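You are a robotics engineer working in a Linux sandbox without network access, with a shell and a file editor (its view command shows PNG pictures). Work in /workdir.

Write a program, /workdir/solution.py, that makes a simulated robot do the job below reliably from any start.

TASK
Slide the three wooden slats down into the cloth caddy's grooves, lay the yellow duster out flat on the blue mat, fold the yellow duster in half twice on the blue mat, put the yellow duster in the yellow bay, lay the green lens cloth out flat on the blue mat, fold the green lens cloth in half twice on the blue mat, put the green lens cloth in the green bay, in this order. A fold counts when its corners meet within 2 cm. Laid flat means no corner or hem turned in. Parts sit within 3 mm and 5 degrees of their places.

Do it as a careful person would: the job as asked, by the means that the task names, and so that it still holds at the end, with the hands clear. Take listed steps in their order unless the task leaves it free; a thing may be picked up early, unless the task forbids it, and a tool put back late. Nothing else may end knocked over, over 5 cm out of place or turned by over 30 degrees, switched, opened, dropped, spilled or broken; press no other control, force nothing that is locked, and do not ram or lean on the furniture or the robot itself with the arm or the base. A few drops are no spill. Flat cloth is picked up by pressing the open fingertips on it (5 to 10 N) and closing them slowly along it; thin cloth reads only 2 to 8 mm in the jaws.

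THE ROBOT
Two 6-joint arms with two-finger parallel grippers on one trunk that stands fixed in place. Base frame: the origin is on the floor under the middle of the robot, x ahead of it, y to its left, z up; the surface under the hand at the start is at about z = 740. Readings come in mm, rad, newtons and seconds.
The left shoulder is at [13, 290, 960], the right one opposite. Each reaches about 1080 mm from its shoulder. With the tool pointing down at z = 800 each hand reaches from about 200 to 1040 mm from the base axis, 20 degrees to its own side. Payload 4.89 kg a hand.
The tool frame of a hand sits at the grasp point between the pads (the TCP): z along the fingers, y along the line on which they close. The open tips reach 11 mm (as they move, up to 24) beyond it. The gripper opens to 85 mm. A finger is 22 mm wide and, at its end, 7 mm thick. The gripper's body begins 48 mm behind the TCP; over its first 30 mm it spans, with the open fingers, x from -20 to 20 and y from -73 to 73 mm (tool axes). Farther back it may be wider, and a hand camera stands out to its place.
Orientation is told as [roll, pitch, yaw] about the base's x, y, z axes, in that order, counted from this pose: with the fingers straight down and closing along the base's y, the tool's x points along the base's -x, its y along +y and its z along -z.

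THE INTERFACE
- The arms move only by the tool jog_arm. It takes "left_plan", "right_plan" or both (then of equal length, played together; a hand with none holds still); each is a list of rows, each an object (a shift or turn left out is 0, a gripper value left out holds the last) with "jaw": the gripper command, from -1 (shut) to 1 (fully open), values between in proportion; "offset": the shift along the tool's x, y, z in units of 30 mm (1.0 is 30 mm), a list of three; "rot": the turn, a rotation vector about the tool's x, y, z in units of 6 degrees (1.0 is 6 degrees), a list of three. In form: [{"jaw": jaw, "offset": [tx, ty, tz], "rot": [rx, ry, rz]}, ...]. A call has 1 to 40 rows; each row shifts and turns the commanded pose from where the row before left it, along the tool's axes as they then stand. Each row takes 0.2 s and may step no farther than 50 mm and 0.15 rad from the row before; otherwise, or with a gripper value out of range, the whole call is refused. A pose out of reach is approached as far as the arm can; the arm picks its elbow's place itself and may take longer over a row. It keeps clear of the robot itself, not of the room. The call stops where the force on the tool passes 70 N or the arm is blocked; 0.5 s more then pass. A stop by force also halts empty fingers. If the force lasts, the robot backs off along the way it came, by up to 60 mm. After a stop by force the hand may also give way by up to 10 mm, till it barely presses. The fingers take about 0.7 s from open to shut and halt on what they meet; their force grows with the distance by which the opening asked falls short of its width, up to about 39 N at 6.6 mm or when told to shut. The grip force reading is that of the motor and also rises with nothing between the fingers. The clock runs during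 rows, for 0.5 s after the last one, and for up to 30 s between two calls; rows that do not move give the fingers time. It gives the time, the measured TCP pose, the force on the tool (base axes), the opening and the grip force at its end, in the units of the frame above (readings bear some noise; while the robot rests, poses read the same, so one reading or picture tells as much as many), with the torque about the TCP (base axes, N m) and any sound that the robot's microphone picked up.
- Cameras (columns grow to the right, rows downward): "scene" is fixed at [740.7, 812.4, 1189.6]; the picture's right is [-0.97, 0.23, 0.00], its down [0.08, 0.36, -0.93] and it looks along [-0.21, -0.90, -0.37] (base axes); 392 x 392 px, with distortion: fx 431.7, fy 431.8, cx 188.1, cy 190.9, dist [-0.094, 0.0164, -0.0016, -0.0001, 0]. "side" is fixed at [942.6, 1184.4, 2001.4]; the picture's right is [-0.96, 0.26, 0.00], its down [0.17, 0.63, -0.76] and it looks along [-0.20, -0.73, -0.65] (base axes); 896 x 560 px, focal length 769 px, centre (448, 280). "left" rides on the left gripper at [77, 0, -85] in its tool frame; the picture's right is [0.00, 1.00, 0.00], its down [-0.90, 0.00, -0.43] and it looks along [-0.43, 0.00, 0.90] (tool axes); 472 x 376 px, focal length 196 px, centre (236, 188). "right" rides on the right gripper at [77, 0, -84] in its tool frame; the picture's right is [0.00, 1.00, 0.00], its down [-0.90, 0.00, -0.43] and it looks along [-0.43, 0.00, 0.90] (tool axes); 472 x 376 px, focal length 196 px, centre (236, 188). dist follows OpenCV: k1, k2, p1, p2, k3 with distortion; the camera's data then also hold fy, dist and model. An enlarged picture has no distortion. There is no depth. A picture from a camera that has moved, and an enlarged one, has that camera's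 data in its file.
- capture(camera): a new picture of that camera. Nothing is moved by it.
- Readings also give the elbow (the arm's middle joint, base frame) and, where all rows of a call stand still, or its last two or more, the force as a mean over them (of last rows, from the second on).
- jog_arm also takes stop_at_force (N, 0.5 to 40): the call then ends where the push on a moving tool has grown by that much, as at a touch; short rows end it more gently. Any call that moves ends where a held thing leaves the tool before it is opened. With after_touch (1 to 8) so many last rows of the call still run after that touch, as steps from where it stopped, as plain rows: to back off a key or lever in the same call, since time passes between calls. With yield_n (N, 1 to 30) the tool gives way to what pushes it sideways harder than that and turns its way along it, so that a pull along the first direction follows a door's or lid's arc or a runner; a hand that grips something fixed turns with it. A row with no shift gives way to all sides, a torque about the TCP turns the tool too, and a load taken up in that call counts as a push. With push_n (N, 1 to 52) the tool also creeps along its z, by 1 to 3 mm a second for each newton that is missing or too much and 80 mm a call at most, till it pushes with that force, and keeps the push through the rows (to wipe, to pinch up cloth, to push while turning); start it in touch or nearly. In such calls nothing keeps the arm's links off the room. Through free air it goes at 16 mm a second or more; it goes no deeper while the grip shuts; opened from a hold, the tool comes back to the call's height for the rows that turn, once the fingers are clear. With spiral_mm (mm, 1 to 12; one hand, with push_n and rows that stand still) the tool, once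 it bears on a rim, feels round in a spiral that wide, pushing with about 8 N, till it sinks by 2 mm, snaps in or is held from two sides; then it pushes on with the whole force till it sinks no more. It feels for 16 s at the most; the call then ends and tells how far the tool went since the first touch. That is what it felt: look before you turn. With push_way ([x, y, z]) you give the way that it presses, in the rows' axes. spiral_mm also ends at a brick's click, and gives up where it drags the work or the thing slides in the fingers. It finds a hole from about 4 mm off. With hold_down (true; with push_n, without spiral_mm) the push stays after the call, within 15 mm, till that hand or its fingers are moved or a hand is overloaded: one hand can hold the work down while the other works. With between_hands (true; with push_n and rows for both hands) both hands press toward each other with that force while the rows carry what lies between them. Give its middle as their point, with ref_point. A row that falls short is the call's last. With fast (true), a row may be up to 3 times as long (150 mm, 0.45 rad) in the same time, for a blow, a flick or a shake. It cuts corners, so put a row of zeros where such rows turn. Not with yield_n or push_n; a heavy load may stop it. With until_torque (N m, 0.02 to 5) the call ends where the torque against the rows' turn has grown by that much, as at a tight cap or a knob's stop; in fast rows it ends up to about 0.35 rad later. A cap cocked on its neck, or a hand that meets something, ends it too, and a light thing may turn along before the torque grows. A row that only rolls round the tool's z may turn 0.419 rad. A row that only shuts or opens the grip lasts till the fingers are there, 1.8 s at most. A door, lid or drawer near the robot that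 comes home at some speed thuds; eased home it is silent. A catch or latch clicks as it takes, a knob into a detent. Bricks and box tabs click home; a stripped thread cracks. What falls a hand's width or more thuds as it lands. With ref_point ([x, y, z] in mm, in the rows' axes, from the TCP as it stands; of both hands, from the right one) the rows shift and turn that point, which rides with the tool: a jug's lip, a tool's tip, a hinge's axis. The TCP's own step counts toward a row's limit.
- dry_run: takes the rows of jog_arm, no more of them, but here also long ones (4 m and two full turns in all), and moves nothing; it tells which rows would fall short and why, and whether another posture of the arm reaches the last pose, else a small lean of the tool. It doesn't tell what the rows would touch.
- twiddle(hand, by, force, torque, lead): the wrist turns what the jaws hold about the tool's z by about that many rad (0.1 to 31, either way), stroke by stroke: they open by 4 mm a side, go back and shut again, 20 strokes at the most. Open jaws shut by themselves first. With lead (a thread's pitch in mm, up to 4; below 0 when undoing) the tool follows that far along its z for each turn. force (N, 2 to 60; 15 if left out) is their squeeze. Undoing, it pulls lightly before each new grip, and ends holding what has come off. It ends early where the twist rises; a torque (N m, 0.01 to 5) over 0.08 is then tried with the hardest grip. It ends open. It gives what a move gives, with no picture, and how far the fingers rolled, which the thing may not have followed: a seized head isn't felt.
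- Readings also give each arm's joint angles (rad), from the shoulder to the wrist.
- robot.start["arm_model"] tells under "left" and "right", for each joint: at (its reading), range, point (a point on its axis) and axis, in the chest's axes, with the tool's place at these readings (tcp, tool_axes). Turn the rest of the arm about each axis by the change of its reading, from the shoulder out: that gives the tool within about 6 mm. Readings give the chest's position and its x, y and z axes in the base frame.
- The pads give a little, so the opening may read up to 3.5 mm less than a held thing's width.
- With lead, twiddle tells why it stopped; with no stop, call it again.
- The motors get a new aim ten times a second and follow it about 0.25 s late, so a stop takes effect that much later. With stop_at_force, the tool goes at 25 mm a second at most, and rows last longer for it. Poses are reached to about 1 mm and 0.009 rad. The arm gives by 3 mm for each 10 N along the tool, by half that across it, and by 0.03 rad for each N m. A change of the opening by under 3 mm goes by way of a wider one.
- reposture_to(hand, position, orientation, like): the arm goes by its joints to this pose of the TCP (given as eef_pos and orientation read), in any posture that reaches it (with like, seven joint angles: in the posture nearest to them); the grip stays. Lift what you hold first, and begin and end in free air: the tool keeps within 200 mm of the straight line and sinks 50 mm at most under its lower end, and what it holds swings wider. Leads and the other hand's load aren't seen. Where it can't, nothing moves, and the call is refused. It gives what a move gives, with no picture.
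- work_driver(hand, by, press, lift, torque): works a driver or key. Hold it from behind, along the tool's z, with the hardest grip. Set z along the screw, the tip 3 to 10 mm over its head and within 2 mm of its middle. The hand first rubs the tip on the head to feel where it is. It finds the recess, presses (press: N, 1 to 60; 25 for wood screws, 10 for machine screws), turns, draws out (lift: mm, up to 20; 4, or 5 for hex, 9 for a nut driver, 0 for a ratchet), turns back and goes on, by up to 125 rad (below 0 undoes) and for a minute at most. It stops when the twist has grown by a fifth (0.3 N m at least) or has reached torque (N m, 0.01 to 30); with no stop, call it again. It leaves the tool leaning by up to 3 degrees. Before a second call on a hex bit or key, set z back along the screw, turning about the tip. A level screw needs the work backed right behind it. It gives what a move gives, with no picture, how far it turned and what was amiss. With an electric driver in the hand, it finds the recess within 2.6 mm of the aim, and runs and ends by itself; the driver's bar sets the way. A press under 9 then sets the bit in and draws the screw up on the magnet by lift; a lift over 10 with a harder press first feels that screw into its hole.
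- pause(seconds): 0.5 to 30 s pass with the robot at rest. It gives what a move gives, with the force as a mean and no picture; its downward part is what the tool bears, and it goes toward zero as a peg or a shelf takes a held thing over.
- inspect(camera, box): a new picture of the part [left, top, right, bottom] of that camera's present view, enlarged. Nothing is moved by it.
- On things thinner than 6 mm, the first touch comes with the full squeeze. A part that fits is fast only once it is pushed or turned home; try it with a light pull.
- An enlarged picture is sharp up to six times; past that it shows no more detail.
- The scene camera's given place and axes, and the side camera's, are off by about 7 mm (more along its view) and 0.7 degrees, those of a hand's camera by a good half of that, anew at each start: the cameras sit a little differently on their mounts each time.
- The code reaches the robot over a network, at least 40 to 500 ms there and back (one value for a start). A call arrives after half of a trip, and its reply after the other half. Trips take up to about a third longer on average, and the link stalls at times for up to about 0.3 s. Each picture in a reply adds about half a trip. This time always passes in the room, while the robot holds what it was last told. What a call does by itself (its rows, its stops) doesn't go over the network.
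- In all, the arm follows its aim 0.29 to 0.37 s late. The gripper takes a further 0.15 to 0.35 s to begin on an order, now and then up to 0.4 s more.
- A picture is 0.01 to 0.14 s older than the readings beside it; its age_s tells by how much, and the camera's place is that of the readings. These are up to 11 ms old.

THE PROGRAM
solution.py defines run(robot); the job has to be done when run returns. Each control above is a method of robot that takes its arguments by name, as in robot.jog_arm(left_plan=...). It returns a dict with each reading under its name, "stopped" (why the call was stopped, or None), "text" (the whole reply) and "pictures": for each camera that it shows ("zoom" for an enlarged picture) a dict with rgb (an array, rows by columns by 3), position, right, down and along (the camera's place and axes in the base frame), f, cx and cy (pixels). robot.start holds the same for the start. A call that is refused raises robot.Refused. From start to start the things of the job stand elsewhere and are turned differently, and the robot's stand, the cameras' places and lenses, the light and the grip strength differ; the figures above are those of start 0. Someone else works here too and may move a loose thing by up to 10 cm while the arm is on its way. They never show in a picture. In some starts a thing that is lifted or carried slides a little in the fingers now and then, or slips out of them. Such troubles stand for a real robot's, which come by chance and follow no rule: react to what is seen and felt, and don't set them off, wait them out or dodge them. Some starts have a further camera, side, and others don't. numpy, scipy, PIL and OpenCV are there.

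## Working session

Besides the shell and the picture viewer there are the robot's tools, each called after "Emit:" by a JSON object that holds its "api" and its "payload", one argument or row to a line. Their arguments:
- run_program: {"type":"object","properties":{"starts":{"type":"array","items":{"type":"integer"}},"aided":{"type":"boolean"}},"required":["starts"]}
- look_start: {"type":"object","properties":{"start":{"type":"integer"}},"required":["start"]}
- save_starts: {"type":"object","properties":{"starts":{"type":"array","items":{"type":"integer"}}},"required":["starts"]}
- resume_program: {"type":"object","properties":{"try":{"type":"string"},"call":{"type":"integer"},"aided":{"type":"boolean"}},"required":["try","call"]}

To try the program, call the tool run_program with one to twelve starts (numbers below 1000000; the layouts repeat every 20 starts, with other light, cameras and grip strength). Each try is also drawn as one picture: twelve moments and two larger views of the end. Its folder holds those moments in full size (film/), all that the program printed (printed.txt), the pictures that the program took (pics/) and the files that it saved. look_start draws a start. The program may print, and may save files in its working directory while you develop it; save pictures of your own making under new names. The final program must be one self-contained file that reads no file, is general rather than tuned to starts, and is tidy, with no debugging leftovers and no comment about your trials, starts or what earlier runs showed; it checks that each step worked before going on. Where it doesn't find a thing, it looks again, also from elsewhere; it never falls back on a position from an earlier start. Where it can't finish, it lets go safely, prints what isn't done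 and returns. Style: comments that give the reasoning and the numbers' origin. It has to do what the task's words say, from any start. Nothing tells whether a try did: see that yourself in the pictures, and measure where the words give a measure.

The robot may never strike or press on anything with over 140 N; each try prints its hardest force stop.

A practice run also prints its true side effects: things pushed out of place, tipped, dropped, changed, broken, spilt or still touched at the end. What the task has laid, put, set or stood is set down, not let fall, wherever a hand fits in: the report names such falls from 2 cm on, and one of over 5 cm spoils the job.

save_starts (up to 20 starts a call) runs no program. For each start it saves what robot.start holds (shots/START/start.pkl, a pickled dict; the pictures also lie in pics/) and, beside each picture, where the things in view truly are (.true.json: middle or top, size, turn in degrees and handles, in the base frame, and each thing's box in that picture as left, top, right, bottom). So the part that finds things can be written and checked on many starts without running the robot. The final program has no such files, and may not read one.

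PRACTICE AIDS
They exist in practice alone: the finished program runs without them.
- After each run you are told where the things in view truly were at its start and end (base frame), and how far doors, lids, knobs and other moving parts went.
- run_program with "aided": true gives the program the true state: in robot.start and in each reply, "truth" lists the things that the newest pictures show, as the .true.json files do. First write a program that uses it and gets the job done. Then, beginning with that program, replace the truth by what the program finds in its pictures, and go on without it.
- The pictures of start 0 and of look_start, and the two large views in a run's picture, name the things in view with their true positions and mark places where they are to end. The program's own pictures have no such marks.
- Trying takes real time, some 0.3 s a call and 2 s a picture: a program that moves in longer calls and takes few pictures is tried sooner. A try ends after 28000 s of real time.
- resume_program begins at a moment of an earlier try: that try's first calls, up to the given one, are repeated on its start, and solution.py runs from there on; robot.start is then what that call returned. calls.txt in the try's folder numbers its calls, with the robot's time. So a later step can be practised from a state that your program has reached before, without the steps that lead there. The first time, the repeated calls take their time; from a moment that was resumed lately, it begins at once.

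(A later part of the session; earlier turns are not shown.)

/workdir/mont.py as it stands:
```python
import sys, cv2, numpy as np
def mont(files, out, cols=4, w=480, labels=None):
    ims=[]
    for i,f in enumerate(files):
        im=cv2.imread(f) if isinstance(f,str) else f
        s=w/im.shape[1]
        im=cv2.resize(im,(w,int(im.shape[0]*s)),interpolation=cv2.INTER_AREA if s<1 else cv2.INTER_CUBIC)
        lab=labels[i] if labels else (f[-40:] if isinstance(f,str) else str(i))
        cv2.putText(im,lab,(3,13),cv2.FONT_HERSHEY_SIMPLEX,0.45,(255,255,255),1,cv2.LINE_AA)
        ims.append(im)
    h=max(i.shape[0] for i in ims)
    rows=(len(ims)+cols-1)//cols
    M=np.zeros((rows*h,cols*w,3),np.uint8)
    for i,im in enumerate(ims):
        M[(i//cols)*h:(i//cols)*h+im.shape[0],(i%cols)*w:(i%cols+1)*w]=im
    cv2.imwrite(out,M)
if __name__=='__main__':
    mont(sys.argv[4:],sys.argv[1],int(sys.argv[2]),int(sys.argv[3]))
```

```bash
cd /workdir; ls; wc -l src/*; cat mk.sh lg.sh last.sh; ls runs | tail -30
```

```text
__pycache__
dev.py
last.sh
lg.sh
mk.sh
mont.py
pics
probe.pkl
runs
shots
solution.py
src
src_v1
start0
stats.py
t1.py
t10.py
t11.py
t2.py
t3.py
t4.py
t5.py
t6.py
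t7.py
t8.py
t9.py
v
   190 src/a_base.py
   169 src/b_vision.py
   115 src/c_things.py
   133 src/d_arms.py
   262 src/e_slats.py
    28 src/exp1.py
    40 src/exp10.py
    30 src/exp10r.py
    41 src/exp11.py
    24 src/exp2.py
     6 src/exp3.py
    55 src/exp4.py
    26 src/exp5.py
    78 src/exp6.py
    25 src/exp7.py
    28 src/exp8.py
    36 src/exp9.py
    84 src/f_site.py
   104 src/g_outline.py
    44 src/g_quad.py
   211 src/h_hold.py
   253 src/i_cloth.py
    97 src/j_fold.py
    85 src/z_trace.py
  2164 total
#!/bin/bash
cd /workdir/src; cat a_base.py b_vision.py c_things.py d_arms.py e_slats.py f_site.py $(ls g_*.py h_*.py i_*.py j_*.py 2>/dev/null) z_trace.py $1.py > ../solution.py; python3 -m py_compile ../solution.py
#!/bin/bash
# notes only, short
grep '^#' /workdir/runs/$1/log.txt | sed 's/np.float64//g; s/array//g; s/\([0-9]\.[0-9][0-9]\)[0-9]*/\1/g' | cut -c2-${2:-200}
#!/bin/bash
cd /workdir; date; d=$(ls runs | tail -1); ./lg.sh $d; python3 mont.py v/m.png ${1:-4} ${2:-400} runs/$d/o*.png
013_start13
013_start15
013_start16
013_start2
013_start3
013_start6
013_start7
013_start8
013_start9
014_start16
015_start16
016_start16
017_start16
018_start16
019_start16
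020_start16
021_start16
022_start16
023_start0
023_start1
023_start10
023_start11
023_start12
023_start17
023_start18
023_start19
023_start2
023_start3
023_start4
023_start5
```

```bash
cd /workdir; cat src/a_base.py src/b_vision.py
```

```text
import itertools
import math

import cv2
import numpy as np
from scipy import ndimage, optimize
from scipy.spatial.transform import Rotation

HANDS = ("left", "right")
DOWN = np.diag([-1.0, 1.0, -1.0])   # tool axes at orientation [0, 0, 0]
UP = np.array([0.0, 0.0, 1.0])
ROW_S = 0.2                         # a row's duration
FULL_OPEN = 85.0


class Trouble(Exception):
    """A step that can't be finished; the message says what is wrong."""


def unit(v):
    v = np.asarray(v, float)
    return v / max(np.linalg.norm(v), 1e-9)


def norm(v):
    return float(np.linalg.norm(v))


def at(xy, z):
    return np.array([xy[0], xy[1], z], float)


def heading(v):
    return math.atan2(v[1], v[0])


def way(angle):
    return np.array([math.cos(angle), math.sin(angle)])


def left_of(v):
    return np.array([-v[1], v[0]])


def wrap(angle, period=2 * math.pi):
    return (angle + period / 2) % period - period / 2


def turn(rotvec):
    return Rotation.from_rotvec(rotvec).as_matrix()


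def rotvec_between(a, b):
    """The turn from axes a to axes b, in a's own axes."""
    return Rotation.from_matrix(a.T @ b).as_rotvec()


def tool_axes(yaw=0.0, lean=(0.0, 0.0)):
    """Fingers down, turned by yaw; the wrist then leans over toward `lean`
    (a level vector whose length is the angle)."""
    return turn([-lean[1], lean[0], 0.0]) @ turn([0.0, 0.0, yaw]) @ DOWN


def tip_length(opening):
    """How far the fingertips reach beyond the TCP: they swing on an arc, from
    11 mm when open to 24 mm when shut (the robot's description)."""
    return 24.0 - 13.0 * (opening / FULL_OPEN) ** 2.2


class Pose:
    def __init__(self, p, axes):
        self.p = np.array(p, float)
        self.axes = np.array(axes, float)

    def moved(self, shift):
        return Pose(self.p + shift, self.axes)

    def raised(self, dz):
        return self.moved(UP * dz)

    def at_height(self, z):
        return Pose(at(self.p, z), self.axes)

    def toward(self, other, s):
        return Pose(self.p + s * (other.p - self.p),
                    self.axes @ turn(s * rotvec_between(self.axes, other.axes)))


class Rig:
    """The robot behind absolute poses: keeps the commanded pose of each hand
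    and turns paths into rows."""

    def __init__(self, robot):
        self.robot = robot
        self.reading = robot.start
        self.aim = {h: self.measured(h) for h in HANDS}
        self.gap = {h: FULL_OPEN for h in HANDS}
        self.mount = {h: np.zeros(6) for h in HANDS}
        self.balance = {h: np.ones(3) for h in HANDS}

    def measured(self, hand):
        r = self.reading
        return Pose(r[hand + "_eef_pos"],
                    Rotation.from_euler("xyz", r[hand + "_orientation"]).as_matrix() @ DOWN)

    def opening(self, hand):
        return self.reading[hand + "_opening"]

    def force(self, hand):
        r = self.reading
        return np.array(r.get(hand + "_mean force", r[hand + "_wrist_force"]), float)

    def play(self, poses, gaps=None, **options):
        """Runs through one pose (and jaw gap) per row and hand. Returns why it stopped, or None."""
        gaps = gaps or {}
        count = max(len(v) for v in list(poses.values()) + list(gaps.values()))
        for first in range(0, count, 40):
            plans = {}
            for hand in set(poses) | set(gaps):
                rows = []
                for i in range(first, min(first + 40, count)):
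                    row, now = {}, self.aim[hand]
                    if hand in poses:
                        nxt = poses[hand][min(i, len(poses[hand]) - 1)]
                        row["offset"] = (now.axes.T @ (nxt.p - now.p) / 30.0).tolist()
                        row["rot"] = (rotvec_between(now.axes, nxt.axes) / math.radians(6)).tolist()
                        self.aim[hand] = nxt
                    if hand in gaps:
                        self.gap[hand] = gaps[hand][min(i, len(gaps[hand]) - 1)]
                        row["jaw"] = float(np.clip(2 * self.gap[hand] / FULL_OPEN - 1, -1, 1))
                    rows.append(row)
                plans[hand + "_plan"] = rows
            self.reading = self.robot.jog_arm(**plans, **options)
            trace(self, plans, options)
            stopped = self.reading["stopped"]
            if not stopped and "out of reach" in self.reading["text"]:
                stopped = "a pose was out of reach"
            if stopped or "push_n" in options or "yield_n" in options:
                for name in plans:
                    hand = name[:-len("_plan")]
                    self.aim[hand] = self.measured(hand)
            if stopped:
                return stopped
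        return None

    def move(self, goals, speed=200.0, gaps=None, still=0, **options):
        """Each hand in `goals` goes through its list of poses, the hands keeping in step.
        The last rows slow down, since the arm misses its aim in proportion to its speed."""
        paths = {h: [self.aim[h]] + (list(g) if isinstance(g, (list, tuple)) else [g])
                 for h, g in goals.items()}
        legs = len(next(iter(paths.values()))) - 1
        step = min(speed * ROW_S, 48.0)
        cost = [max(max(norm(p[i + 1].p - p[i].p) / step,
                        norm(rotvec_between(p[i].axes, p[i + 1].axes)) / 0.145, 1e-6)
                    for p in paths.values()) for i in range(legs)]
        marks = np.concatenate([[0.0], np.cumsum(cost)])
        total = marks[-1]
        ease = [0.4, 0.15] if step > 12 else []
        steps = np.array([1.0] * max(1, math.ceil(total - sum(ease))) + ease)
        along = np.interp(np.cumsum(steps) / steps.sum() * total, marks, np.arange(legs + 1))
        poses = {}
        for hand, p in paths.items():
            legs_at = np.minimum(along.astype(int), legs - 1)
            poses[hand] = [p[k].toward(p[k + 1], s - k) for k, s in zip(legs_at, along)]
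            poses[hand] += [p[-1]] * still
        return self.play(poses, {h: [g] for h, g in (gaps or {}).items()}, **options)

    def jaws(self, gaps):
        return self.play({}, {h: [g] for h, g in gaps.items()})

    def settle(self, goals, within=1.0, tries=3):
        """Takes out what the hands are off by, in free air."""
        for _ in range(tries):
            off = [h for h, g in goals.items()
                   if norm(self.measured(h).p - g.p) > within
                   or norm(rotvec_between(self.measured(h).axes, g.axes)) > 0.005 * within]
            if not off:
                return
            for h in off:
                self.aim[h] = self.measured(h)
            self.move({h: goals[h] for h in off}, speed=40)

    def look(self, hand, box=None, fingers=False):
        """A picture of that hand's camera: the part `box` enlarged, or the whole width of it,
        with or without the rows that show the fingers."""
        if box is None:
            picture = self.robot.capture(camera=hand)["pictures"][hand]
        else:
            picture = self.robot.inspect(camera=hand, box=[int(round(b)) for b in box])["pictures"]["zoom"]
        return View(picture, self.mount[hand], box is None and not fingers, self.balance[hand])


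# ---------------------------------------------------------------- seeing

FREE_ROWS = 204                     # above this row a hand's picture never shows its fingers
MIDDLE_BOX = (108, 0, 364, FREE_ROWS)   # that band's middle, in the picture's own proportions
UNSEEN, MAT, YELLOW, GREEN, WOOD, WHITE, OTHER = range(7)


def chroma(rgb):
    """log(R/G) and log(B/G): a shadow hardly changes them."""
    rgb = np.asarray(rgb, np.float32) + 3.0
    return np.log(rgb[..., 0] / rgb[..., 1]), np.log(rgb[..., 2] / rgb[..., 1])


def colour_classes(rgb):
    """Limits lie halfway between the clusters of (log R/G, log B/G), which a colour cast
    shifts by about 0.1: mat (-0.3, 0.15), yellow (0.23, -1.0 to -1.6), green (-0.55, -0.5),
    wood (0.35, -0.4), white (0.05, -0.13)."""
    u, v = chroma(rgb)
    label = np.full(u.shape, OTHER, np.uint8)
    label[(np.abs(u - 0.02) < 0.14) & (v < 0.03) & (v > -0.45) & (rgb.max(axis=-1) > 60)] = WHITE
    label[(u < -0.06) & (v - u > 0.12) & (v > -0.2)] = MAT
    label[(u > 0.16) & (u < 0.7) & (v < -0.15) & (v < -0.55 * u)] = WOOD
    label[(u > -0.1) & (v < -0.4) & (v < -0.2 - 2.1 * u)] = YELLOW
    label[(u < -0.22) & (v < -0.2)] = GREEN
    return label


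class View:
    """A hand camera's picture. `mount` is how the camera really sits against its given place:
    a shift (mm) and a turn (rad) in the camera's own axes."""

    def __init__(self, picture, mount, crop, balance=(1, 1, 1)):
        rgb = picture["rgb"][:FREE_ROWS] if crop else picture["rgb"]
        self.rgb = cv2.GaussianBlur(rgb.astype(np.float32), (0, 0), 0.6) * np.float32(balance)
        self.f, self.cx, self.cy = picture["f"], picture["cx"], picture["cy"]
        self.given_place = np.array(picture["position"], float)
        axes = np.array([picture["right"], picture["down"], picture["along"]], float).T
        self.given_axes = Rotation.from_matrix(axes).as_matrix()
        self.remount(mount)

    def remount(self, mount):
        self.place = self.given_place + self.given_axes @ mount[:3]
        self.axes = self.given_axes @ turn(mount[3:])

    def project(self, points):
        """Array indices (column, row); a pixel's middle is half a pixel past its index."""
        local = (np.asarray(points, float) - self.place) @ self.axes
        depth = np.maximum(local[..., 2], 1e-3)
        return np.stack([self.cx - 0.5 + self.f * local[..., 0] / depth,
                         self.cy - 0.5 + self.f * local[..., 1] / depth], axis=-1)

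    def rays(self, pixels):
        pixels = np.asarray(pixels, float)
        local = np.stack([(pixels[..., 0] + 0.5 - self.cx) / self.f,
                          (pixels[..., 1] + 0.5 - self.cy) / self.f,
                          np.ones(pixels.shape[:-1])], axis=-1)
        return local @ self.axes.T

    def on_level(self, pixels, z):
        rays = self.rays(pixels)
        return self.place + rays * ((z - self.place[2]) / rays[..., 2])[..., None]

    def sample(self, pixels):
        """Colours at a 2-D array of pixels, and which of them lie in the picture."""
        pixels = np.asarray(pixels, np.float32)
        h, w = self.rgb.shape[:2]
        inside = ((pixels[..., 0] >= 0.5) & (pixels[..., 0] <= w - 1.5)
                  & (pixels[..., 1] >= 0.5) & (pixels[..., 1] <= h - 1.5))
        return cv2.remap(self.rgb, pixels[..., 0], pixels[..., 1], cv2.INTER_LINEAR), inside

    def classes_at(self, points):
        rgb, inside = self.sample(self.project(points))
        return np.where(inside, colour_classes(rgb), UNSEEN).astype(np.uint8)

    def crossings(self, points, outward, reach, inner, outer):
        """Looks along `outward` through each point (3-D) for the nearest change from colour class
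        `inner` to one of `outer`. Returns the points' indices and the changes' pixels."""
        steps = np.linspace(-reach, reach, 41)
        pixels = self.project(points[:, None] + steps[None, :, None] * outward[:, None])
        rgb, inside = self.sample(pixels)
        label = np.where(inside, colour_classes(rgb), UNSEEN)
        found, where = [], []
        for i in np.flatnonzero(inside[:, 20]):
            edges = np.flatnonzero(np.diff(np.r_[0, label[i] == inner, 0]))
            runs = [(a, b - 1) for a, b in zip(edges[::2], edges[1::2]) if b - a >= 4 and b <= 37]
            if not runs:
                continue
            first, last = min(runs, key=lambda run: abs(run[1] - 20))
            # The edge is where the colour is halfway between those 2.5 px to either side.
            span = int(np.clip(round(2.5 / max(norm(pixels[i, 1] - pixels[i, 0]), 1e-6)), 2, 14))
            lo, hi = max(last - span, first), min(last + span + 1, 40)
            if label[i, hi] not in outer:
                continue
            light = rgb[i, lo:hi + 1] ** 2.2 - rgb[i, lo] ** 2.2    # blur mixes light, not grey levels
            share = light @ light[-1] / (light[-1] @ light[-1] + 1e-6)
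            k = int(np.argmax(share >= 0.5))
            if k == 0:
                continue
            s = (0.5 - share[k - 1]) / (share[k] - share[k - 1])
            found.append(i)
            where.append(pixels[i, lo + k - 1] + s * (pixels[i, lo + k] - pixels[i, lo + k - 1]))
        return np.array(found, int), np.array(where, float).reshape(-1, 2)


class Grid:
    """A level patch of the table as an image: rows run along x, columns along y."""

    def __init__(self, low, high, cell):
        self.low, self.cell = np.array(low, float), float(cell)
        self.shape = tuple(np.ceil((np.array(high) - self.low) / cell).astype(int))

    @classmethod
    def around(cls, middle, half, cell):
        return cls(np.array(middle[:2]) - half, np.array(middle[:2]) + half, cell)

    def points(self, z):
        i, j = np.indices(self.shape)
        return np.stack([self.low[0] + i * self.cell, self.low[1] + j * self.cell,
                         np.full(self.shape, float(z))], axis=-1)

    def xy(self, index):
        return self.low + np.asarray(index, float) * self.cell

    def index(self, xy):
        return (np.asarray(xy, float) - self.low) / self.cell

    def value(self, image, xy):
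        i = np.rint(self.index(xy)).astype(int)
        return image[np.clip(i[..., 0], 0, self.shape[0] - 1), np.clip(i[..., 1], 0, self.shape[1] - 1)]

    def classes(self, views, z):
        """Each cell's colour class at height z, from the view that looks down on it most steeply."""
        points = self.points(z)
        label = np.zeros(self.shape, np.uint8)
        best = np.full(self.shape, np.inf)
        for view in views:
            seen = view.classes_at(points)
            slant = np.hypot(*(points[..., :2] - view.place[:2]).transpose(2, 0, 1)) / (view.place[2] - z)
            better = (seen != UNSEEN) & (slant < best)
            label[better], best[better] = seen[better], slant[better]
        return label

    def blobs(self, mask, least):
        """The mask's connected parts of at least `least` mm^2, largest first."""
        parts, count = ndimage.label(mask)
        areas = ndimage.sum(mask, parts, np.arange(1, count + 1)) * self.cell ** 2
        return [parts == k + 1 for k in np.argsort(-areas) if areas[k] >= least]

    def box(self, mask):
        """The smallest rectangle round a mask: middle, long side, short side, the long side's heading."""
        (x, y), (a, b), degrees = cv2.minAreaRect(self.xy(np.argwhere(mask)).astype(np.float32))
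        angle = math.radians(degrees) + (0 if a >= b else math.pi / 2)
        return np.array([x, y]), max(a, b) + self.cell, min(a, b) + self.cell, wrap(angle, math.pi)


def opened(mask, cells):
    return cv2.morphologyEx(mask.astype(np.uint8), cv2.MORPH_OPEN,
                            cv2.getStructuringElement(cv2.MORPH_ELLIPSE, (cells, cells))) > 0


def closed(mask, cells):
    return cv2.morphologyEx(mask.astype(np.uint8), cv2.MORPH_CLOSE,
                            cv2.getStructuringElement(cv2.MORPH_ELLIPSE, (cells, cells))) > 0


def grown(mask, cells):
    return ndimage.distance_transform_edt(~mask) <= cells
```

```bash
cd /workdir; cat src/c_things.py src/d_arms.py
```

```text
# ---------------------------------------------------------------- mat, caddy and slats

TABLE_Z = 740.0                     # from the robot's description
# The caddy and the slats, as measured on the things themselves (mm).
CADDY_LONG, CADDY_WIDE, CADDY_HIGH, CADDY_FLOOR = 398.0, 188.0, 40.0, 4.0
BAY_PITCH, BAY, LINER = 188.0, 176.0, 160.0     # groove to groove; side of a bay; side of its coloured liner
SLAT_LONG, SLAT_THICK, SLAT_HIGH = 179.0, 12.0, 46.0
FLOOR_Z = TABLE_Z + CADDY_FLOOR
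WHOLE_TABLE = Grid((100, -800), (1100, 900), 3.0)


class Mat:
    def __init__(self, views):
        grid = WHOLE_TABLE
        parts = grid.blobs(opened(grid.classes(views, TABLE_Z) == MAT, 3), 30000)
        if not parts:
            raise Trouble("the blue mat isn't in sight")
        self.middle, self.long, self.wide, angle = grid.box(np.any(parts, axis=0))
        self.along = way(angle) * np.sign(way(angle)[1])    # toward the robot's left
        self.across = -left_of(self.along)                  # away from the robot

    def room(self, xy):
        """How far points lie inside the mat's edge."""
        d = np.asarray(xy)[..., :2] - self.middle
        return np.minimum(self.long / 2 - np.abs(d @ self.along), self.wide / 2 - np.abs(d @ self.across))


class Caddy:
    def __init__(self, middle, angle):
        self.middle, self.angle = np.array(middle, float), float(angle)
        self.along = way(angle)                 # from the yellow bay to the green one
        self.across = left_of(self.along)

    def bay(self, colour):
        return self.middle + self.along * BAY_PITCH / 2 * (1 if colour == GREEN else -1)

    def groove(self, k):
        """The middle of the pair of grooves k = -1, 0 or 1."""
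        return self.middle + self.along * BAY_PITCH * k

    def distance(self, xy):
        """How far points lie outside the caddy (below 0 inside)."""
        d = np.asarray(xy)[..., :2] - self.middle
        return np.maximum(np.abs(d @ self.along) - CADDY_LONG / 2, np.abs(d @ self.across) - CADDY_WIDE / 2)


def find_caddy(views, mat):
    """A yellow and a green patch, one bay apart, with white between and beside them."""
    grid = WHOLE_TABLE
    label = grid.classes(views, FLOOR_Z)
    on_mat = mat.room(grid.points(0)) > -40
    patches = {c: [grid.box(b)[0] for b in grid.blobs(opened((label == c) & on_mat, 5), 0.4 * LINER ** 2)]
               for c in (YELLOW, GREEN)}
    for yellow in patches[YELLOW]:
        for green in patches[GREEN]:
            if abs(norm(green - yellow) - BAY_PITCH) < 25:
                return Caddy((yellow + green) / 2, heading(green - yellow))
    return None


def liner_edges(caddy, view, reach, colours):
    """Pixels on the liners' straight edges, each with its edge's outward normal and distance
    in the caddy's own axes."""
    axes = np.array([caddy.along, caddy.across])
    pixels, lines = [], []
    for colour in colours:
        centre = axes @ (caddy.bay(colour) - caddy.middle)
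        for normal in np.array([(1, 0), (-1, 0), (0, 1), (0, -1)], float):
            local = centre + normal * LINER / 2 + np.outer(np.linspace(-62, 62, 17), left_of(normal))
            points = np.c_[caddy.middle + local @ axes, np.full(len(local), FLOOR_Z)]
            # A wall or a slat hides the edge next to it from a camera that is beyond it.
            toward = view.place - points
            rise = (toward[:, :2] @ (normal @ axes)) / toward[:, 2] * (CADDY_HIGH + 6)
            points = points[rise < 4.0]
            if len(points):
                outward = np.tile(at(normal @ axes, 0), (len(points), 1))
                _, found = view.crossings(points, outward, reach, colour, (WHITE, WOOD, OTHER))
                pixels.extend(found)
                lines.extend([(*normal, centre @ normal + LINER / 2)] * len(found))
    return np.array(pixels).reshape(-1, 2), np.array(lines).reshape(-1, 3)


def fit_caddy(caddy, views, mount, free_caddy=True, free_mount=False, colours=(YELLOW, GREEN)):
    """Fits the caddy's place, or the camera's seat on its mount, or both, to the liners' edges.
    Returns the caddy, the mount and the edges' scatter in mm (inf if too few were seen)."""
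    free = np.array([free_caddy] * 3 + [free_mount] * 6)
    scale = np.array([1, 1, 0.01, 1, 1, 1, 0.004, 0.004, 0.004])
    state = np.r_[caddy.middle, caddy.angle, mount]

    def apply(values):
        state[free] = values * scale[free]
        for view in views:
            view.remount(state[3:])
        return Caddy(state[:2], state[2])

    def misfit(values, edges):
        now = apply(values)
        axes = np.array([now.along, now.across])
        off = [np.sum((view.on_level(pixels, FLOOR_Z)[:, :2] - now.middle) @ axes.T * lines[:, :2], axis=1)
               - lines[:, 2] for view, (pixels, lines) in zip(views, edges)]
        # The mount is off by some 4 mm and 0.4 degrees: a weak pull toward the given one.
        return np.concatenate(off + [0.3 * state[3:] / np.array([4, 4, 4, 0.007, 0.007, 0.007])])

    for reach in (18.0, 8.0, 5.0):
        caddy = apply(state[free] / scale[free])
        edges = [liner_edges(caddy, view, reach, colours) for view in views]
        lines = np.concatenate([e[1] for e in edges])
        if len(lines) < 24 or np.abs(lines[:, :2]).sum(axis=0).min() < 6:
            return caddy, state[3:].copy(), math.inf
        result = optimize.least_squares(misfit, state[free] / scale[free], args=(edges,),
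                                        loss="cauchy", f_scale=reach / 14)
        caddy = apply(result.x)
    return caddy, state[3:].copy(), 1.48 * float(np.median(np.abs(result.fun[:-6])))


# ---------------------------------------------------------------- the arms in the room

# Link sizes in mm, from robot.start["arm_model"]; the two arms are mirror images.
ARM_FOOT = {"left": np.array([60.0, 420.0, 960.0]), "right": np.array([60.0, -420.0, 960.0])}
SIDE = {"left": 1.0, "right": -1.0}
UPPER_ARM, FOREARM, WRIST_ASIDE, WRIST_OUT, WRIST_TO_TCP = 425.0, 392.0, 134.0, 100.0, 242.0
ROLL_LIMIT = 2.85                   # the last joint ends at 2.97 rad
ARM_ROOM = 35.0                     # kept between the arms in free moves
SAFE_Z = 900.0                      # a hand at this height passes over all that is on the table


def other(hand):
    return "right" if hand == "left" else "left"


class Posture:
    """Where an arm's links are when its tool has a given pose (elbow up)."""

    def __init__(self, hand, pose):
        foot, z = ARM_FOOT[hand], pose.axes[:, 2]
        wrist = pose.p - WRIST_TO_TCP * z
        d = (wrist - foot)[:2]
        self.heading = heading(d) + SIDE[hand] * math.asin(min(WRIST_ASIDE / max(norm(d), 1.0), 1.0))
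        ahead = at(way(self.heading), 0)
        left = at(left_of(ahead), 0)
        outward = SIDE[hand] * left
        link = unit(np.cross(z, left))
        knuckle = wrist - WRIST_OUT * link + (WRIST_ASIDE - 7) * outward
        forward, height = (knuckle - foot) @ ahead, knuckle[2] - foot[2]
        span = math.hypot(forward, height)
        bend = math.acos(np.clip((span ** 2 + UPPER_ARM ** 2 - FOREARM ** 2) / (2 * span * UPPER_ARM), -1, 1))
        rise = math.atan2(height, forward) + bend
        elbow = foot + UPPER_ARM * (math.cos(rise) * ahead + math.sin(rise) * UP)
        self.roll = math.atan2(np.cross(link, pose.axes[:, 0]) @ z, -link @ pose.axes[:, 0])
        # Nearly stretched the arm follows badly; folded up, the hand meets the upper arm.
        # Lower than the shoulders, the wrist must also stay ahead of the beam that carries them.
        self.spare = min(UPPER_ARM + FOREARM - 12 - span, forward - (150 if height < 120 else 110),
                         max(min(knuckle[0], wrist[0]) - 225, min(knuckle[2], wrist[2]) - 1000))
        camera = pose.p + pose.axes @ np.array([85.0, 0.0, -100.0])
        fingers = 45 * pose.axes[:, 1]
        self.capsules = [(foot - 138 * outward, elbow - 138 * outward, 62), (elbow - 150 * outward, elbow + 10 * outward, 62),
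                         (elbow, knuckle, 48), (knuckle + 15 * outward, wrist - WRIST_OUT * link, 48),
                         (wrist - (WRIST_OUT + 15) * link, wrist, 46), (wrist - 20 * z, pose.p - 95 * z, 46),
                         (camera, pose.p + pose.axes @ np.array([-45.0, 0.0, -130.0]), 30),
                         (pose.p - 65 * z - fingers, pose.p - 65 * z + fingers, 24), (pose.p - 60 * z, pose.p + 15 * z, 16)]

    def balls(self):
        s = np.linspace(0, 1, 9)[:, None]
        return (np.concatenate([a + s * (b - a) for a, b, _ in self.capsules]),
                np.repeat([r for _, _, r in self.capsules], len(s)))

    def gap_to(self, second):
        (p, r), (q, s) = self.balls(), second.balls()
        return float(np.min(np.linalg.norm(p[:, None] - q[None], axis=2) - r[:, None] - s[None]))


class Arms(Rig):
    """Free moves that keep off the wall, the other arm and the wrist's end stop."""

    def __init__(self, robot):
        super().__init__(robot)
        self.mat = None

    def wall_gap(self, posture):
        """A wall rises some 35 mm beyond the mat's right end: the arms stay over the mat."""
        if self.mat is None:
            return math.inf
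        points, radii = posture.balls()
        return float(np.min((points[:, :2] - self.mat.middle) @ self.mat.along - radii)) + self.mat.long / 2 + 10

    def can(self, hand, *poses):
        postures = [Posture(hand, pose) for pose in poses]
        return all(p.spare > 0 and abs(p.roll) < ROLL_LIMIT and self.wall_gap(p) > 0 for p in postures)

    def rest_poses(self, hand):
        places = ((430, 480, 1080), (330, 560, 1180)) if hand == "left" else (
            (430, -310, 1080), (330, -340, 1200), (720, -340, 1120))
        return [pose for pose in (Pose(p, tool_axes()) for p in places) if self.can(hand, pose)]

    def route(self, hand, goal, over):
        """Up to the height `over`, across and down, rolling the way that the wrist allows."""
        start = self.aim[hand]
        first = start.at_height(max(start.p[2], over))
        last = goal.at_height(max(goal.p[2], over))
        swing = rotvec_between(first.axes, last.axes)
        if abs(Posture(hand, last).roll - Posture(hand, first).roll) > 2.0 or norm(swing) > 2.0:
            middle = first.toward(last, 0.5)
            mean_roll = (Posture(hand, first).roll + Posture(hand, last).roll) / 2
            middle.axes = middle.axes @ turn([0, 0, Posture(hand, middle).roll - mean_roll])
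        else:
            middle = first.toward(last, 0.5)
        return [first, middle, last, goal]

    def route_gap(self, routes):
        paths = {h: [self.aim[h]] + routes.get(h, [self.aim[h]] * 4) for h in HANDS}
        return min(Posture("left", paths["left"][i].toward(paths["left"][i + 1], s))
                   .gap_to(Posture("right", paths["right"][i].toward(paths["right"][i + 1], s)))
                   for i in range(4) for s in (0.33, 0.67, 1.0))

    def travel(self, goals, over=SAFE_Z, gaps=None, speed=240.0, still=0, aside=False):
        """Takes hands through free air. A hand that has no goal and is in the way makes room."""
        goals = dict(goals)
        routes = {h: self.route(h, g, over) for h, g in goals.items()}
        if len(goals) == 1:
            (hand, goal), = goals.items()
            idle = other(hand)
            if aside or self.route_gap(routes) < ARM_ROOM:
                rest = max(self.rest_poses(idle), key=lambda pose: min(
                    min(Posture(idle, pose).gap_to(Posture(hand, p)) for p in routes[hand]), 2 * ARM_ROOM))
                routes[idle] = self.route(idle, rest, SAFE_Z)
                if self.route_gap(routes) < ARM_ROOM:
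                    self.move({idle: routes.pop(idle)}, speed=speed)
        stopped = self.move(routes, speed=speed, gaps=gaps, still=still)
        if stopped:
            raise Trouble("a free move was stopped: " + stopped)

    def view_pose(self, hand, target, height, yaws=(0.0,)):
        """A pose from which the point `target` is in the middle of the band that the fingers
        leave free. That middle lies 6 degrees ahead of the tool's z; the camera sits 77 mm
        behind the TCP and 85 mm above it. Far targets are looked at aslant."""
        for slant in (0.0, 0.15, 0.3, 0.45, 0.6):
            for yaw in yaws:
                for toward in (unit(ARM_FOOT[hand][:2] - target[:2]), -unit(ARM_FOOT[hand][:2] - target[:2]),
                               np.array([0.0, -SIDE[hand]])):
                    axes = tool_axes(yaw, slant * toward)
                    ray = axes @ np.array([-0.105, 0.0, 1.0])
                    camera = target + ray * height / ray[2]
                    pose = Pose(camera - axes @ np.array([77.0, 0.0, -85.0]), axes)
                    if self.can(hand, pose):
                        return pose
        return None
```

```bash
cd /workdir; cat src/e_slats.py src/f_site.py
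```

```text
# ---------------------------------------------------------------- the slats

SLAT_TOP_Z = TABLE_Z + SLAT_HIGH
SLAT_HOLD = 4.0                     # the TCP grips this far under a slat's top: 27 mm of pad on it
SLAT_JAW = 34.0                     # 11 mm to spare a side, and narrow enough between neighbours


class Slat:
    """A slat by its top face: the middle, and axes with x along it and z out of the face."""

    def __init__(self, middle, axes):
        self.middle, self.axes = np.array(middle, float), np.array(axes, float)
        self.covered = 0.0

    @classmethod
    def standing(cls, xy, angle, z=SLAT_TOP_Z):
        return cls(at(xy, z), turn([0, 0, angle]))

    @property
    def angle(self):
        return heading(self.axes[:, 0])


def find_slats(views, mat, caddy):
    """Standing slats outside the caddy. Seen from anywhere, a spot on a slat's outline is wood
    at its top and at its foot; cloth may hide a part of it, the mat's blue can't show there."""
    grid = Grid.around(mat.middle, np.abs(mat.along) * mat.long / 2 + np.abs(mat.across) * mat.wide / 2 + 20, 3.0)
    wood = np.zeros(grid.shape, bool)
    refuted = np.zeros(grid.shape, bool)
    for view in views:
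        top = view.classes_at(grid.points(SLAT_TOP_Z - 4))
        foot = view.classes_at(grid.points(TABLE_Z + 14))
        wood |= top == WOOD
        refuted |= ~grown(top != MAT, 1) | ~grown(foot != MAT, 1) | ~grown(top != WHITE, 1)
    xy = grid.points(0)
    refuted |= (mat.room(xy) < 14) | (caddy.distance(xy) < 2)
    # Anything wood-coloured that is much broader than a slat is something else.
    refuted |= grown(opened(wood & ~refuted, 13), 4)
    evidence = np.where(refuted, -2.0, wood.astype(float)).astype(np.float32)
    half = int(SLAT_LONG / 2 / grid.cell) + 2
    offsets = np.stack(np.indices((2 * half + 1,) * 2), axis=-1) * grid.cell - half * grid.cell
    angles = np.radians(np.arange(0, 180, 3))

    def stencil(angle, long, thick):
        inside = (np.clip((long / 2 - np.abs(offsets @ way(angle))) / grid.cell + 0.5, 0, 1)
                  * np.clip((thick / 2 - np.abs(offsets @ left_of(way(angle)))) / grid.cell + 0.5, 0, 1))
        return (inside / inside.sum()).astype(np.float32)

    slats = []
    for _ in range(3):
        best = (0.45, None, None)   # at least this share of it must be in sight
        for angle in angles:
            score = cv2.filter2D(evidence, -1, stencil(angle, SLAT_LONG, SLAT_THICK), borderType=cv2.BORDER_REPLICATE)
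            spot = np.unravel_index(np.argmax(score), score.shape)
            if score[spot] > best[0]:
                best = (score[spot], grid.xy(spot), angle)
        score, middle, angle = best
        if middle is None:
            break
        slat = Slat.standing(middle, angle)
        slat.covered = 1.0 - float(score)
        slats.append(slat)
        d = xy[..., :2] - middle
        evidence[(np.abs(d @ way(angle)) < SLAT_LONG / 2 + 3) & (np.abs(d @ left_of(way(angle))) < 14)] = -2.0
    return slats


def fit_slat(view, slat, reaches, sure_of_ends=False):
    """Shifts and turns a slat's top face onto its edges in a view from straight above it.
    None if it isn't there."""
    start, values = slat, np.zeros(3)
    # Cloth over an end looks like that end, so on the table an end counts only against the mat.
    beyond = (MAT, WHITE, OTHER, GREEN, YELLOW)

    def placed(v):
        return Slat(start.middle + start.axes[:, :2] @ v[:2], start.axes @ turn([0, 0, v[2] / 100]))

    def misfit(v, rays, normals):
        now = placed(v)
        up = now.axes[:, 2]
        hits = view.place + rays * (((now.middle - view.place) @ up) / (rays @ up))[:, None]
        local = ((hits - now.middle) @ now.axes)[:, :2]
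        off = np.sum(local * normals, axis=1) - np.abs(normals) @ np.array([SLAT_LONG, SLAT_THICK]) / 2
        return np.r_[off, 0.01 * v]

    along = np.linspace(-0.46, 0.46, 56) * SLAT_LONG
    local = np.array([(x, s * SLAT_THICK / 2, 0, s) for s in (1, -1) for x in along]
                     + [(s * SLAT_LONG / 2, y, s, 0) for s in (1, -1) for y in np.linspace(-3, 3, 7)])
    for reach in reaches:
        slat = placed(values)
        points = slat.middle + local[:, :2] @ slat.axes[:, :2].T
        outward = local[:, 2:] @ slat.axes[:, :2].T
        rays, normals = [], []
        for chosen, span, outer in ((local[:, 2] == 0, min(reach, 9.0), beyond[:5 if sure_of_ends else 2]),
                                    (local[:, 2] != 0, 2 * reach, beyond[:5 if sure_of_ends else 3])):
            found, pixels = view.crossings(points[chosen], outward[chosen], span, WOOD, outer)
            rays.append(view.rays(pixels))
            normals.append(local[chosen][found, 2:])
        if len(rays[0]) < 16 or len(rays[1]) < 3:
            return None
        result = optimize.least_squares(misfit, values, args=(np.concatenate(rays), np.concatenate(normals)),
                                        loss="cauchy", f_scale=reach / 10)
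        values = result.x
    return placed(values) if np.median(np.abs(result.fun)) < 1.0 else None


def slat_in_groove(view, caddy, k):
    """Whether wood shows all along groove k at the height of a seated slat's top."""
    along = np.linspace(-70, 70, 15)[:, None] * caddy.across
    points = np.c_[caddy.groove(k) + along, np.full(15, FLOOR_Z + SLAT_HIGH)]
    label = view.classes_at(points[None])[0]
    return np.mean(label == WOOD) > 0.7


class SlatWork:
    """Puts the slats into the grooves with the right hand, on whose side the caddy stands."""

    def __init__(self, site):
        self.site, self.arms = site, site.arms
        self.hand = "right"
        self.bias = np.zeros(3)

    def run(self):
        slats = find_slats(self.site.views, self.site.mat, self.site.caddy)
        for k in (1, 0, -1):
            for _ in range(5):
                if not slats:
                    slats = find_slats(self.site.survey(), self.site.mat, self.site.caddy)
                # Slats under cloth go last: lifting the cloth off one could upset its neighbour.
                slats.sort(key=lambda s: s.covered)
                held = self.pick(slats.pop(0)) if slats else None
                if held is not None and self.insert(held, k):
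                    break
                slats = []
            else:
                raise Trouble("a slat couldn't be brought into its groove")

    def grip_pose(self, slat):
        """Across the slat's middle, from whichever side twists the wrist less."""
        poses = [Pose(slat.middle - UP * SLAT_HOLD, tool_axes(slat.angle + flip)) for flip in (0, math.pi)]
        poses = [p for p in poses if self.arms.can(self.hand, p, p.raised(120))]
        return min(poses, key=lambda p: abs(Posture(self.hand, p).roll + 0.6), default=None)

    def pick(self, slat):
        """Lifts the slat. Returns it in the tool's axes, or None if it wasn't got."""
        arms, hand = self.arms, self.hand
        grip = self.grip_pose(slat)
        if grip is None:
            raise Trouble("a slat stands out of reach")
        overview = grip.moved(-45 * grip.axes[:, 0]).at_height(960)
        if not arms.can(hand, overview):
            overview = grip.at_height(900)
        arms.travel({hand: overview}, gaps={hand: SLAT_JAW}, still=1)
        slat = fit_slat(arms.look(hand, MIDDLE_BOX), slat, (12, 5, 3))
        grip = slat and self.grip_pose(slat)
        if grip is None:
            return None
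        # A last look with the tips just over it, in case it was moved meanwhile.
        arms.travel({hand: grip.raised(40)}, over=850, still=1)
        view = arms.look(hand, (150, 30, 322, 200))
        if np.mean(view.classes_at((slat.middle + np.outer([25, 35, 45], grip.axes[:, 0]))[None]) != MAT) < 0.9:
            return None
        if arms.move({hand: grip}, speed=25, stop_at_force=8):
            arms.move({hand: grip.raised(60)}, speed=100)
            return None
        arms.settle({hand: grip}, within=1.5)
        arms.jaws({hand: 0.0})
        if abs(arms.opening(hand) - SLAT_THICK + 1) > 3.5:
            arms.jaws({hand: SLAT_JAW})
            arms.move({hand: grip.raised(80)}, speed=100)
            return None
        tool = arms.measured(hand)
        # The pads have squared it up; its x is counted toward the camera.
        middle = tool.axes.T @ (slat.middle - tool.p) * np.array([1, 0, 1])
        held = Slat(middle, np.diag([1.0, -1.0, -1.0]))
        # How it looks now, while it still stands, is the yardstick for any sliding later.
        seen = self.see_in_hand(held)
        self.bias = np.zeros(3) if seen is None else np.clip(seen.middle - held.middle, -4, 4)
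        note("bias", seen and self.bias)
        arms.move({hand: [grip.raised(8), grip.raised(70)]}, speed=120)
        return held

    def see_in_hand(self, held):
        tool = self.arms.measured(self.hand)
        view = self.arms.look(self.hand, (140, 0, 332, 190))
        for slid in (0, 12, -12):
            guess = Slat(tool.p + tool.axes @ (held.middle + (slid, 0, 0)), tool.axes @ held.axes)
            seen = fit_slat(view, guess, (5, 2, 1.5), True)
            if seen is not None:
                return Slat(tool.axes.T @ (seen.middle - tool.p), tool.axes.T @ seen.axes)
        return None

    def corrected(self, held, seen):
        slid = (seen.middle - self.bias - held.middle)[0]
        return Slat(held.middle + (slid * (abs(slid) > 1.5), 0, 0), held.axes)

    def press_home(self, k):
        """Presses on the slat with the shut fingertips and feels that its top is where it belongs."""
        arms, hand = self.arms, self.hand
        top = Pose(at(self.site.caddy.groove(k), FLOOR_Z + SLAT_HIGH + tip_length(0)), arms.aim[hand].axes)
        arms.jaws({hand: 0.0})
        arms.move({hand: top.raised(14)}, speed=80)
        arms.move({hand: top.raised(-5)}, speed=15, stop_at_force=10)
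        proud = arms.measured(hand).p[2] - top.p[2]
        note("proud", proud)
        arms.move({hand: top.raised(45)}, speed=150)
        if proud > 2.5:
            raise Trouble("a slat sticks in its groove")

    def entry_pose(self, held, k, out, height, tip):
        """The tool's pose with the slat over groove k, tipped down by `tip` at the camera's end,
        that end's lower corner `out` from the wall's inner face and at `height`."""
        caddy = self.site.caddy
        toward = caddy.across * np.sign(caddy.across[1])
        axes = turn([0, 0, heading(toward)]) @ turn([0, tip, 0])
        corner = at(caddy.groove(k) + toward * (CADDY_WIDE / 2 - CADDY_FLOOR - out), height)
        middle = corner - axes @ np.array([SLAT_LONG / 2, 0, -SLAT_HIGH])
        tool = axes @ held.axes.T
        return Pose(middle - tool @ held.middle, tool)

    def insert(self, held, k):
        """The slat is only 1 mm shorter than the caddy is wide inside, but the ribs are 6 mm deep.
        So one end goes between its ribs first, 3 mm short of the wall, slides up to the wall, and
        the other end then comes down in its place."""
        arms, hand, site = self.arms, self.hand, self.site
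        rim, tip = TABLE_Z + CADDY_HIGH, math.radians(4.5)
        arms.travel({hand: self.entry_pose(held, k, 3, rim + 22, tip)}, over=855, still=1)
        for attempt in range(5):
            if arms.opening(hand) < 6:
                return False
            # The slat may have slid in the fingers and the caddy may have been pushed.
            seen = self.see_in_hand(held)
            note("held", seen and (seen.middle - self.bias - held.middle, np.degrees(rotvec_between(held.axes, seen.axes))))
            if seen is not None:
                held = self.corrected(held, seen)
            if not site.check_caddy(arms.look(hand)):
                site.find_caddy_again(hand)
                arms.travel({hand: self.entry_pose(held, k, 3, rim + 22, tip)}, over=855, still=1)
                continue
            over = self.entry_pose(held, k, 3, rim + 3, tip)
            arms.move({hand: over}, speed=40)
            arms.settle({hand: over}, within=0.8)
            path = [self.entry_pose(held, k, *stage) for stage in
                    ((3, rim - 4, tip), (-1, rim - 4, tip), (-0.7, rim - 5, tip / 2), (-0.3, rim - 6, 0), (0.2, rim - 10, 0))]
            blocked = arms.move({hand: path}, speed=10, stop_at_force=12)
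            seat = self.entry_pose(held, k, 0.5, FLOOR_Z, 0)
            if not blocked:
                arms.move({hand: seat.raised(-5)}, speed=25, stop_at_force=12)
            left = arms.measured(hand).p[2] - seat.p[2]
            note("seat", k, round(left, 1), blocked is not None)
            # Stopped by the rim it would be 36 mm short; a few mm mean that it slid in the fingers.
            if left < 12.0:
                arms.jaws({hand: SLAT_JAW})
                arms.move({hand: arms.aim[hand].raised(70)}, speed=150)
                if left > 1.5:
                    self.press_home(k)
                return True
            arms.move({hand: [arms.aim[hand].at_height(over.p[2] + 8), self.entry_pose(held, k, 3, rim + 22, tip)]},
                      speed=40, still=1)
        raise Trouble("a slat wouldn't go into its groove")


# ---------------------------------------------------------------- the work place

class Site:
    """Finds the mat and the caddy, and trues the hand cameras up on the caddy's liners."""

    def __init__(self, arms):
        self.arms = arms
        self.mat = self.caddy = None
        self.views = []

    def survey(self, height=1120.0):
        """Both hands look down on the table from near and from far."""
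        self.by_hand = {h: [] for h in HANDS}
        rows = (400.0, 690.0) if self.mat is None else (self.mat.middle[0] - 90, min(self.mat.middle[0] + 130, 740))
        for x in rows:
            self.arms.travel({h: Pose((x, 200 * SIDE[h], height), tool_axes()) for h in HANDS},
                             gaps={h: FULL_OPEN for h in HANDS}, still=1)
            for hand in HANDS:
                self.by_hand[hand].append(self.arms.look(hand))
        self.views = self.by_hand["left"] + self.by_hand["right"]
        return self.views

    def locate(self):
        for height in (1120.0, 1200.0, 1050.0):
            self.survey(height)
            self.mat = self.arms.mat = Mat(self.views)
            self.caddy = find_caddy(self.views, self.mat)
            if self.caddy is not None and self.calibrate():
                self.mat = self.arms.mat = Mat(self.views)
                return
        raise Trouble("the caddy wasn't found")

    def caddy_view(self, hand, along, yaw, height):
        target = at(self.caddy.middle + along * self.caddy.along, FLOOR_Z)
        pose = self.arms.view_pose(hand, target, height, (yaw,))
        if pose is None:
            return []
        self.arms.travel({hand: pose}, still=2)
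        return [self.arms.look(hand)]

    def calibrate(self):
        """Views from opposite sides part the camera's offset from the caddy's place; views from
        its two ends part the camera's twist from the caddy's."""
        arms, quarter = self.arms, math.pi / 2
        for hand, spots in (("left", ((0, -quarter, 290), (-60, 0, 380))),
                            ("right", ((90, quarter, 240), (-90, quarter, 240), (0, 0, 400), (-90, -quarter, 240), (90, -quarter, 240)))):
            for spot in spots:
                self.by_hand[hand] += self.caddy_view(hand, *spot)
        for hand in ("right", "left"):
            views = self.by_hand[hand]
            caddy, mount, scatter = fit_caddy(self.caddy, views, arms.mount[hand], hand == "right", True)
            note("calibrated", hand, caddy.middle, round(math.degrees(caddy.angle), 2), mount[:3], np.degrees(mount[3:]), round(scatter, 2))
            if scatter > 0.8 or norm(mount[:3]) > 25 or norm(mount[3:]) > 0.04:
                return False
            self.caddy, arms.mount[hand] = caddy, mount
            # The floor between the liners is the white that takes out each camera's colour cast.
            strip = np.c_[caddy.middle + np.linspace(-50, 50, 21)[:, None] * caddy.across, np.full(21, FLOOR_Z)]
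            whites = [rgb[inside] for rgb, inside in (v.sample(v.project(strip[None])) for v in views)]
            white = np.median(np.concatenate(whites), axis=0)
            gain = np.clip(white[1] / white * np.exp([0.03, 0.0, -0.11]), 0.8, 1.25)
            arms.balance[hand] = arms.balance[hand] * gain
            for view in views:
                view.rgb *= gain.astype(np.float32)
        return True

    def check_caddy(self, view, colours=(YELLOW, GREEN)):
        """Brings the caddy's place up to date from a view of the right hand. False if it isn't there."""
        caddy, _, scatter = fit_caddy(self.caddy, [view], self.arms.mount["right"], colours=colours)
        note("caddy", caddy.middle, round(math.degrees(caddy.angle), 2), round(scatter, 2))
        if scatter < 0.6:
            self.caddy = caddy
        return scatter < 0.6

    def find_caddy_again(self, hand):
        for height in (420, 520):
            views = self.caddy_view(hand, 0, -math.pi / 2, height)
            caddy = find_caddy(views, self.mat)
            if caddy is not None:
                self.caddy = caddy
                if self.check_caddy(views[0]):
                    return
        raise Trouble("the caddy wasn't found again")
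```

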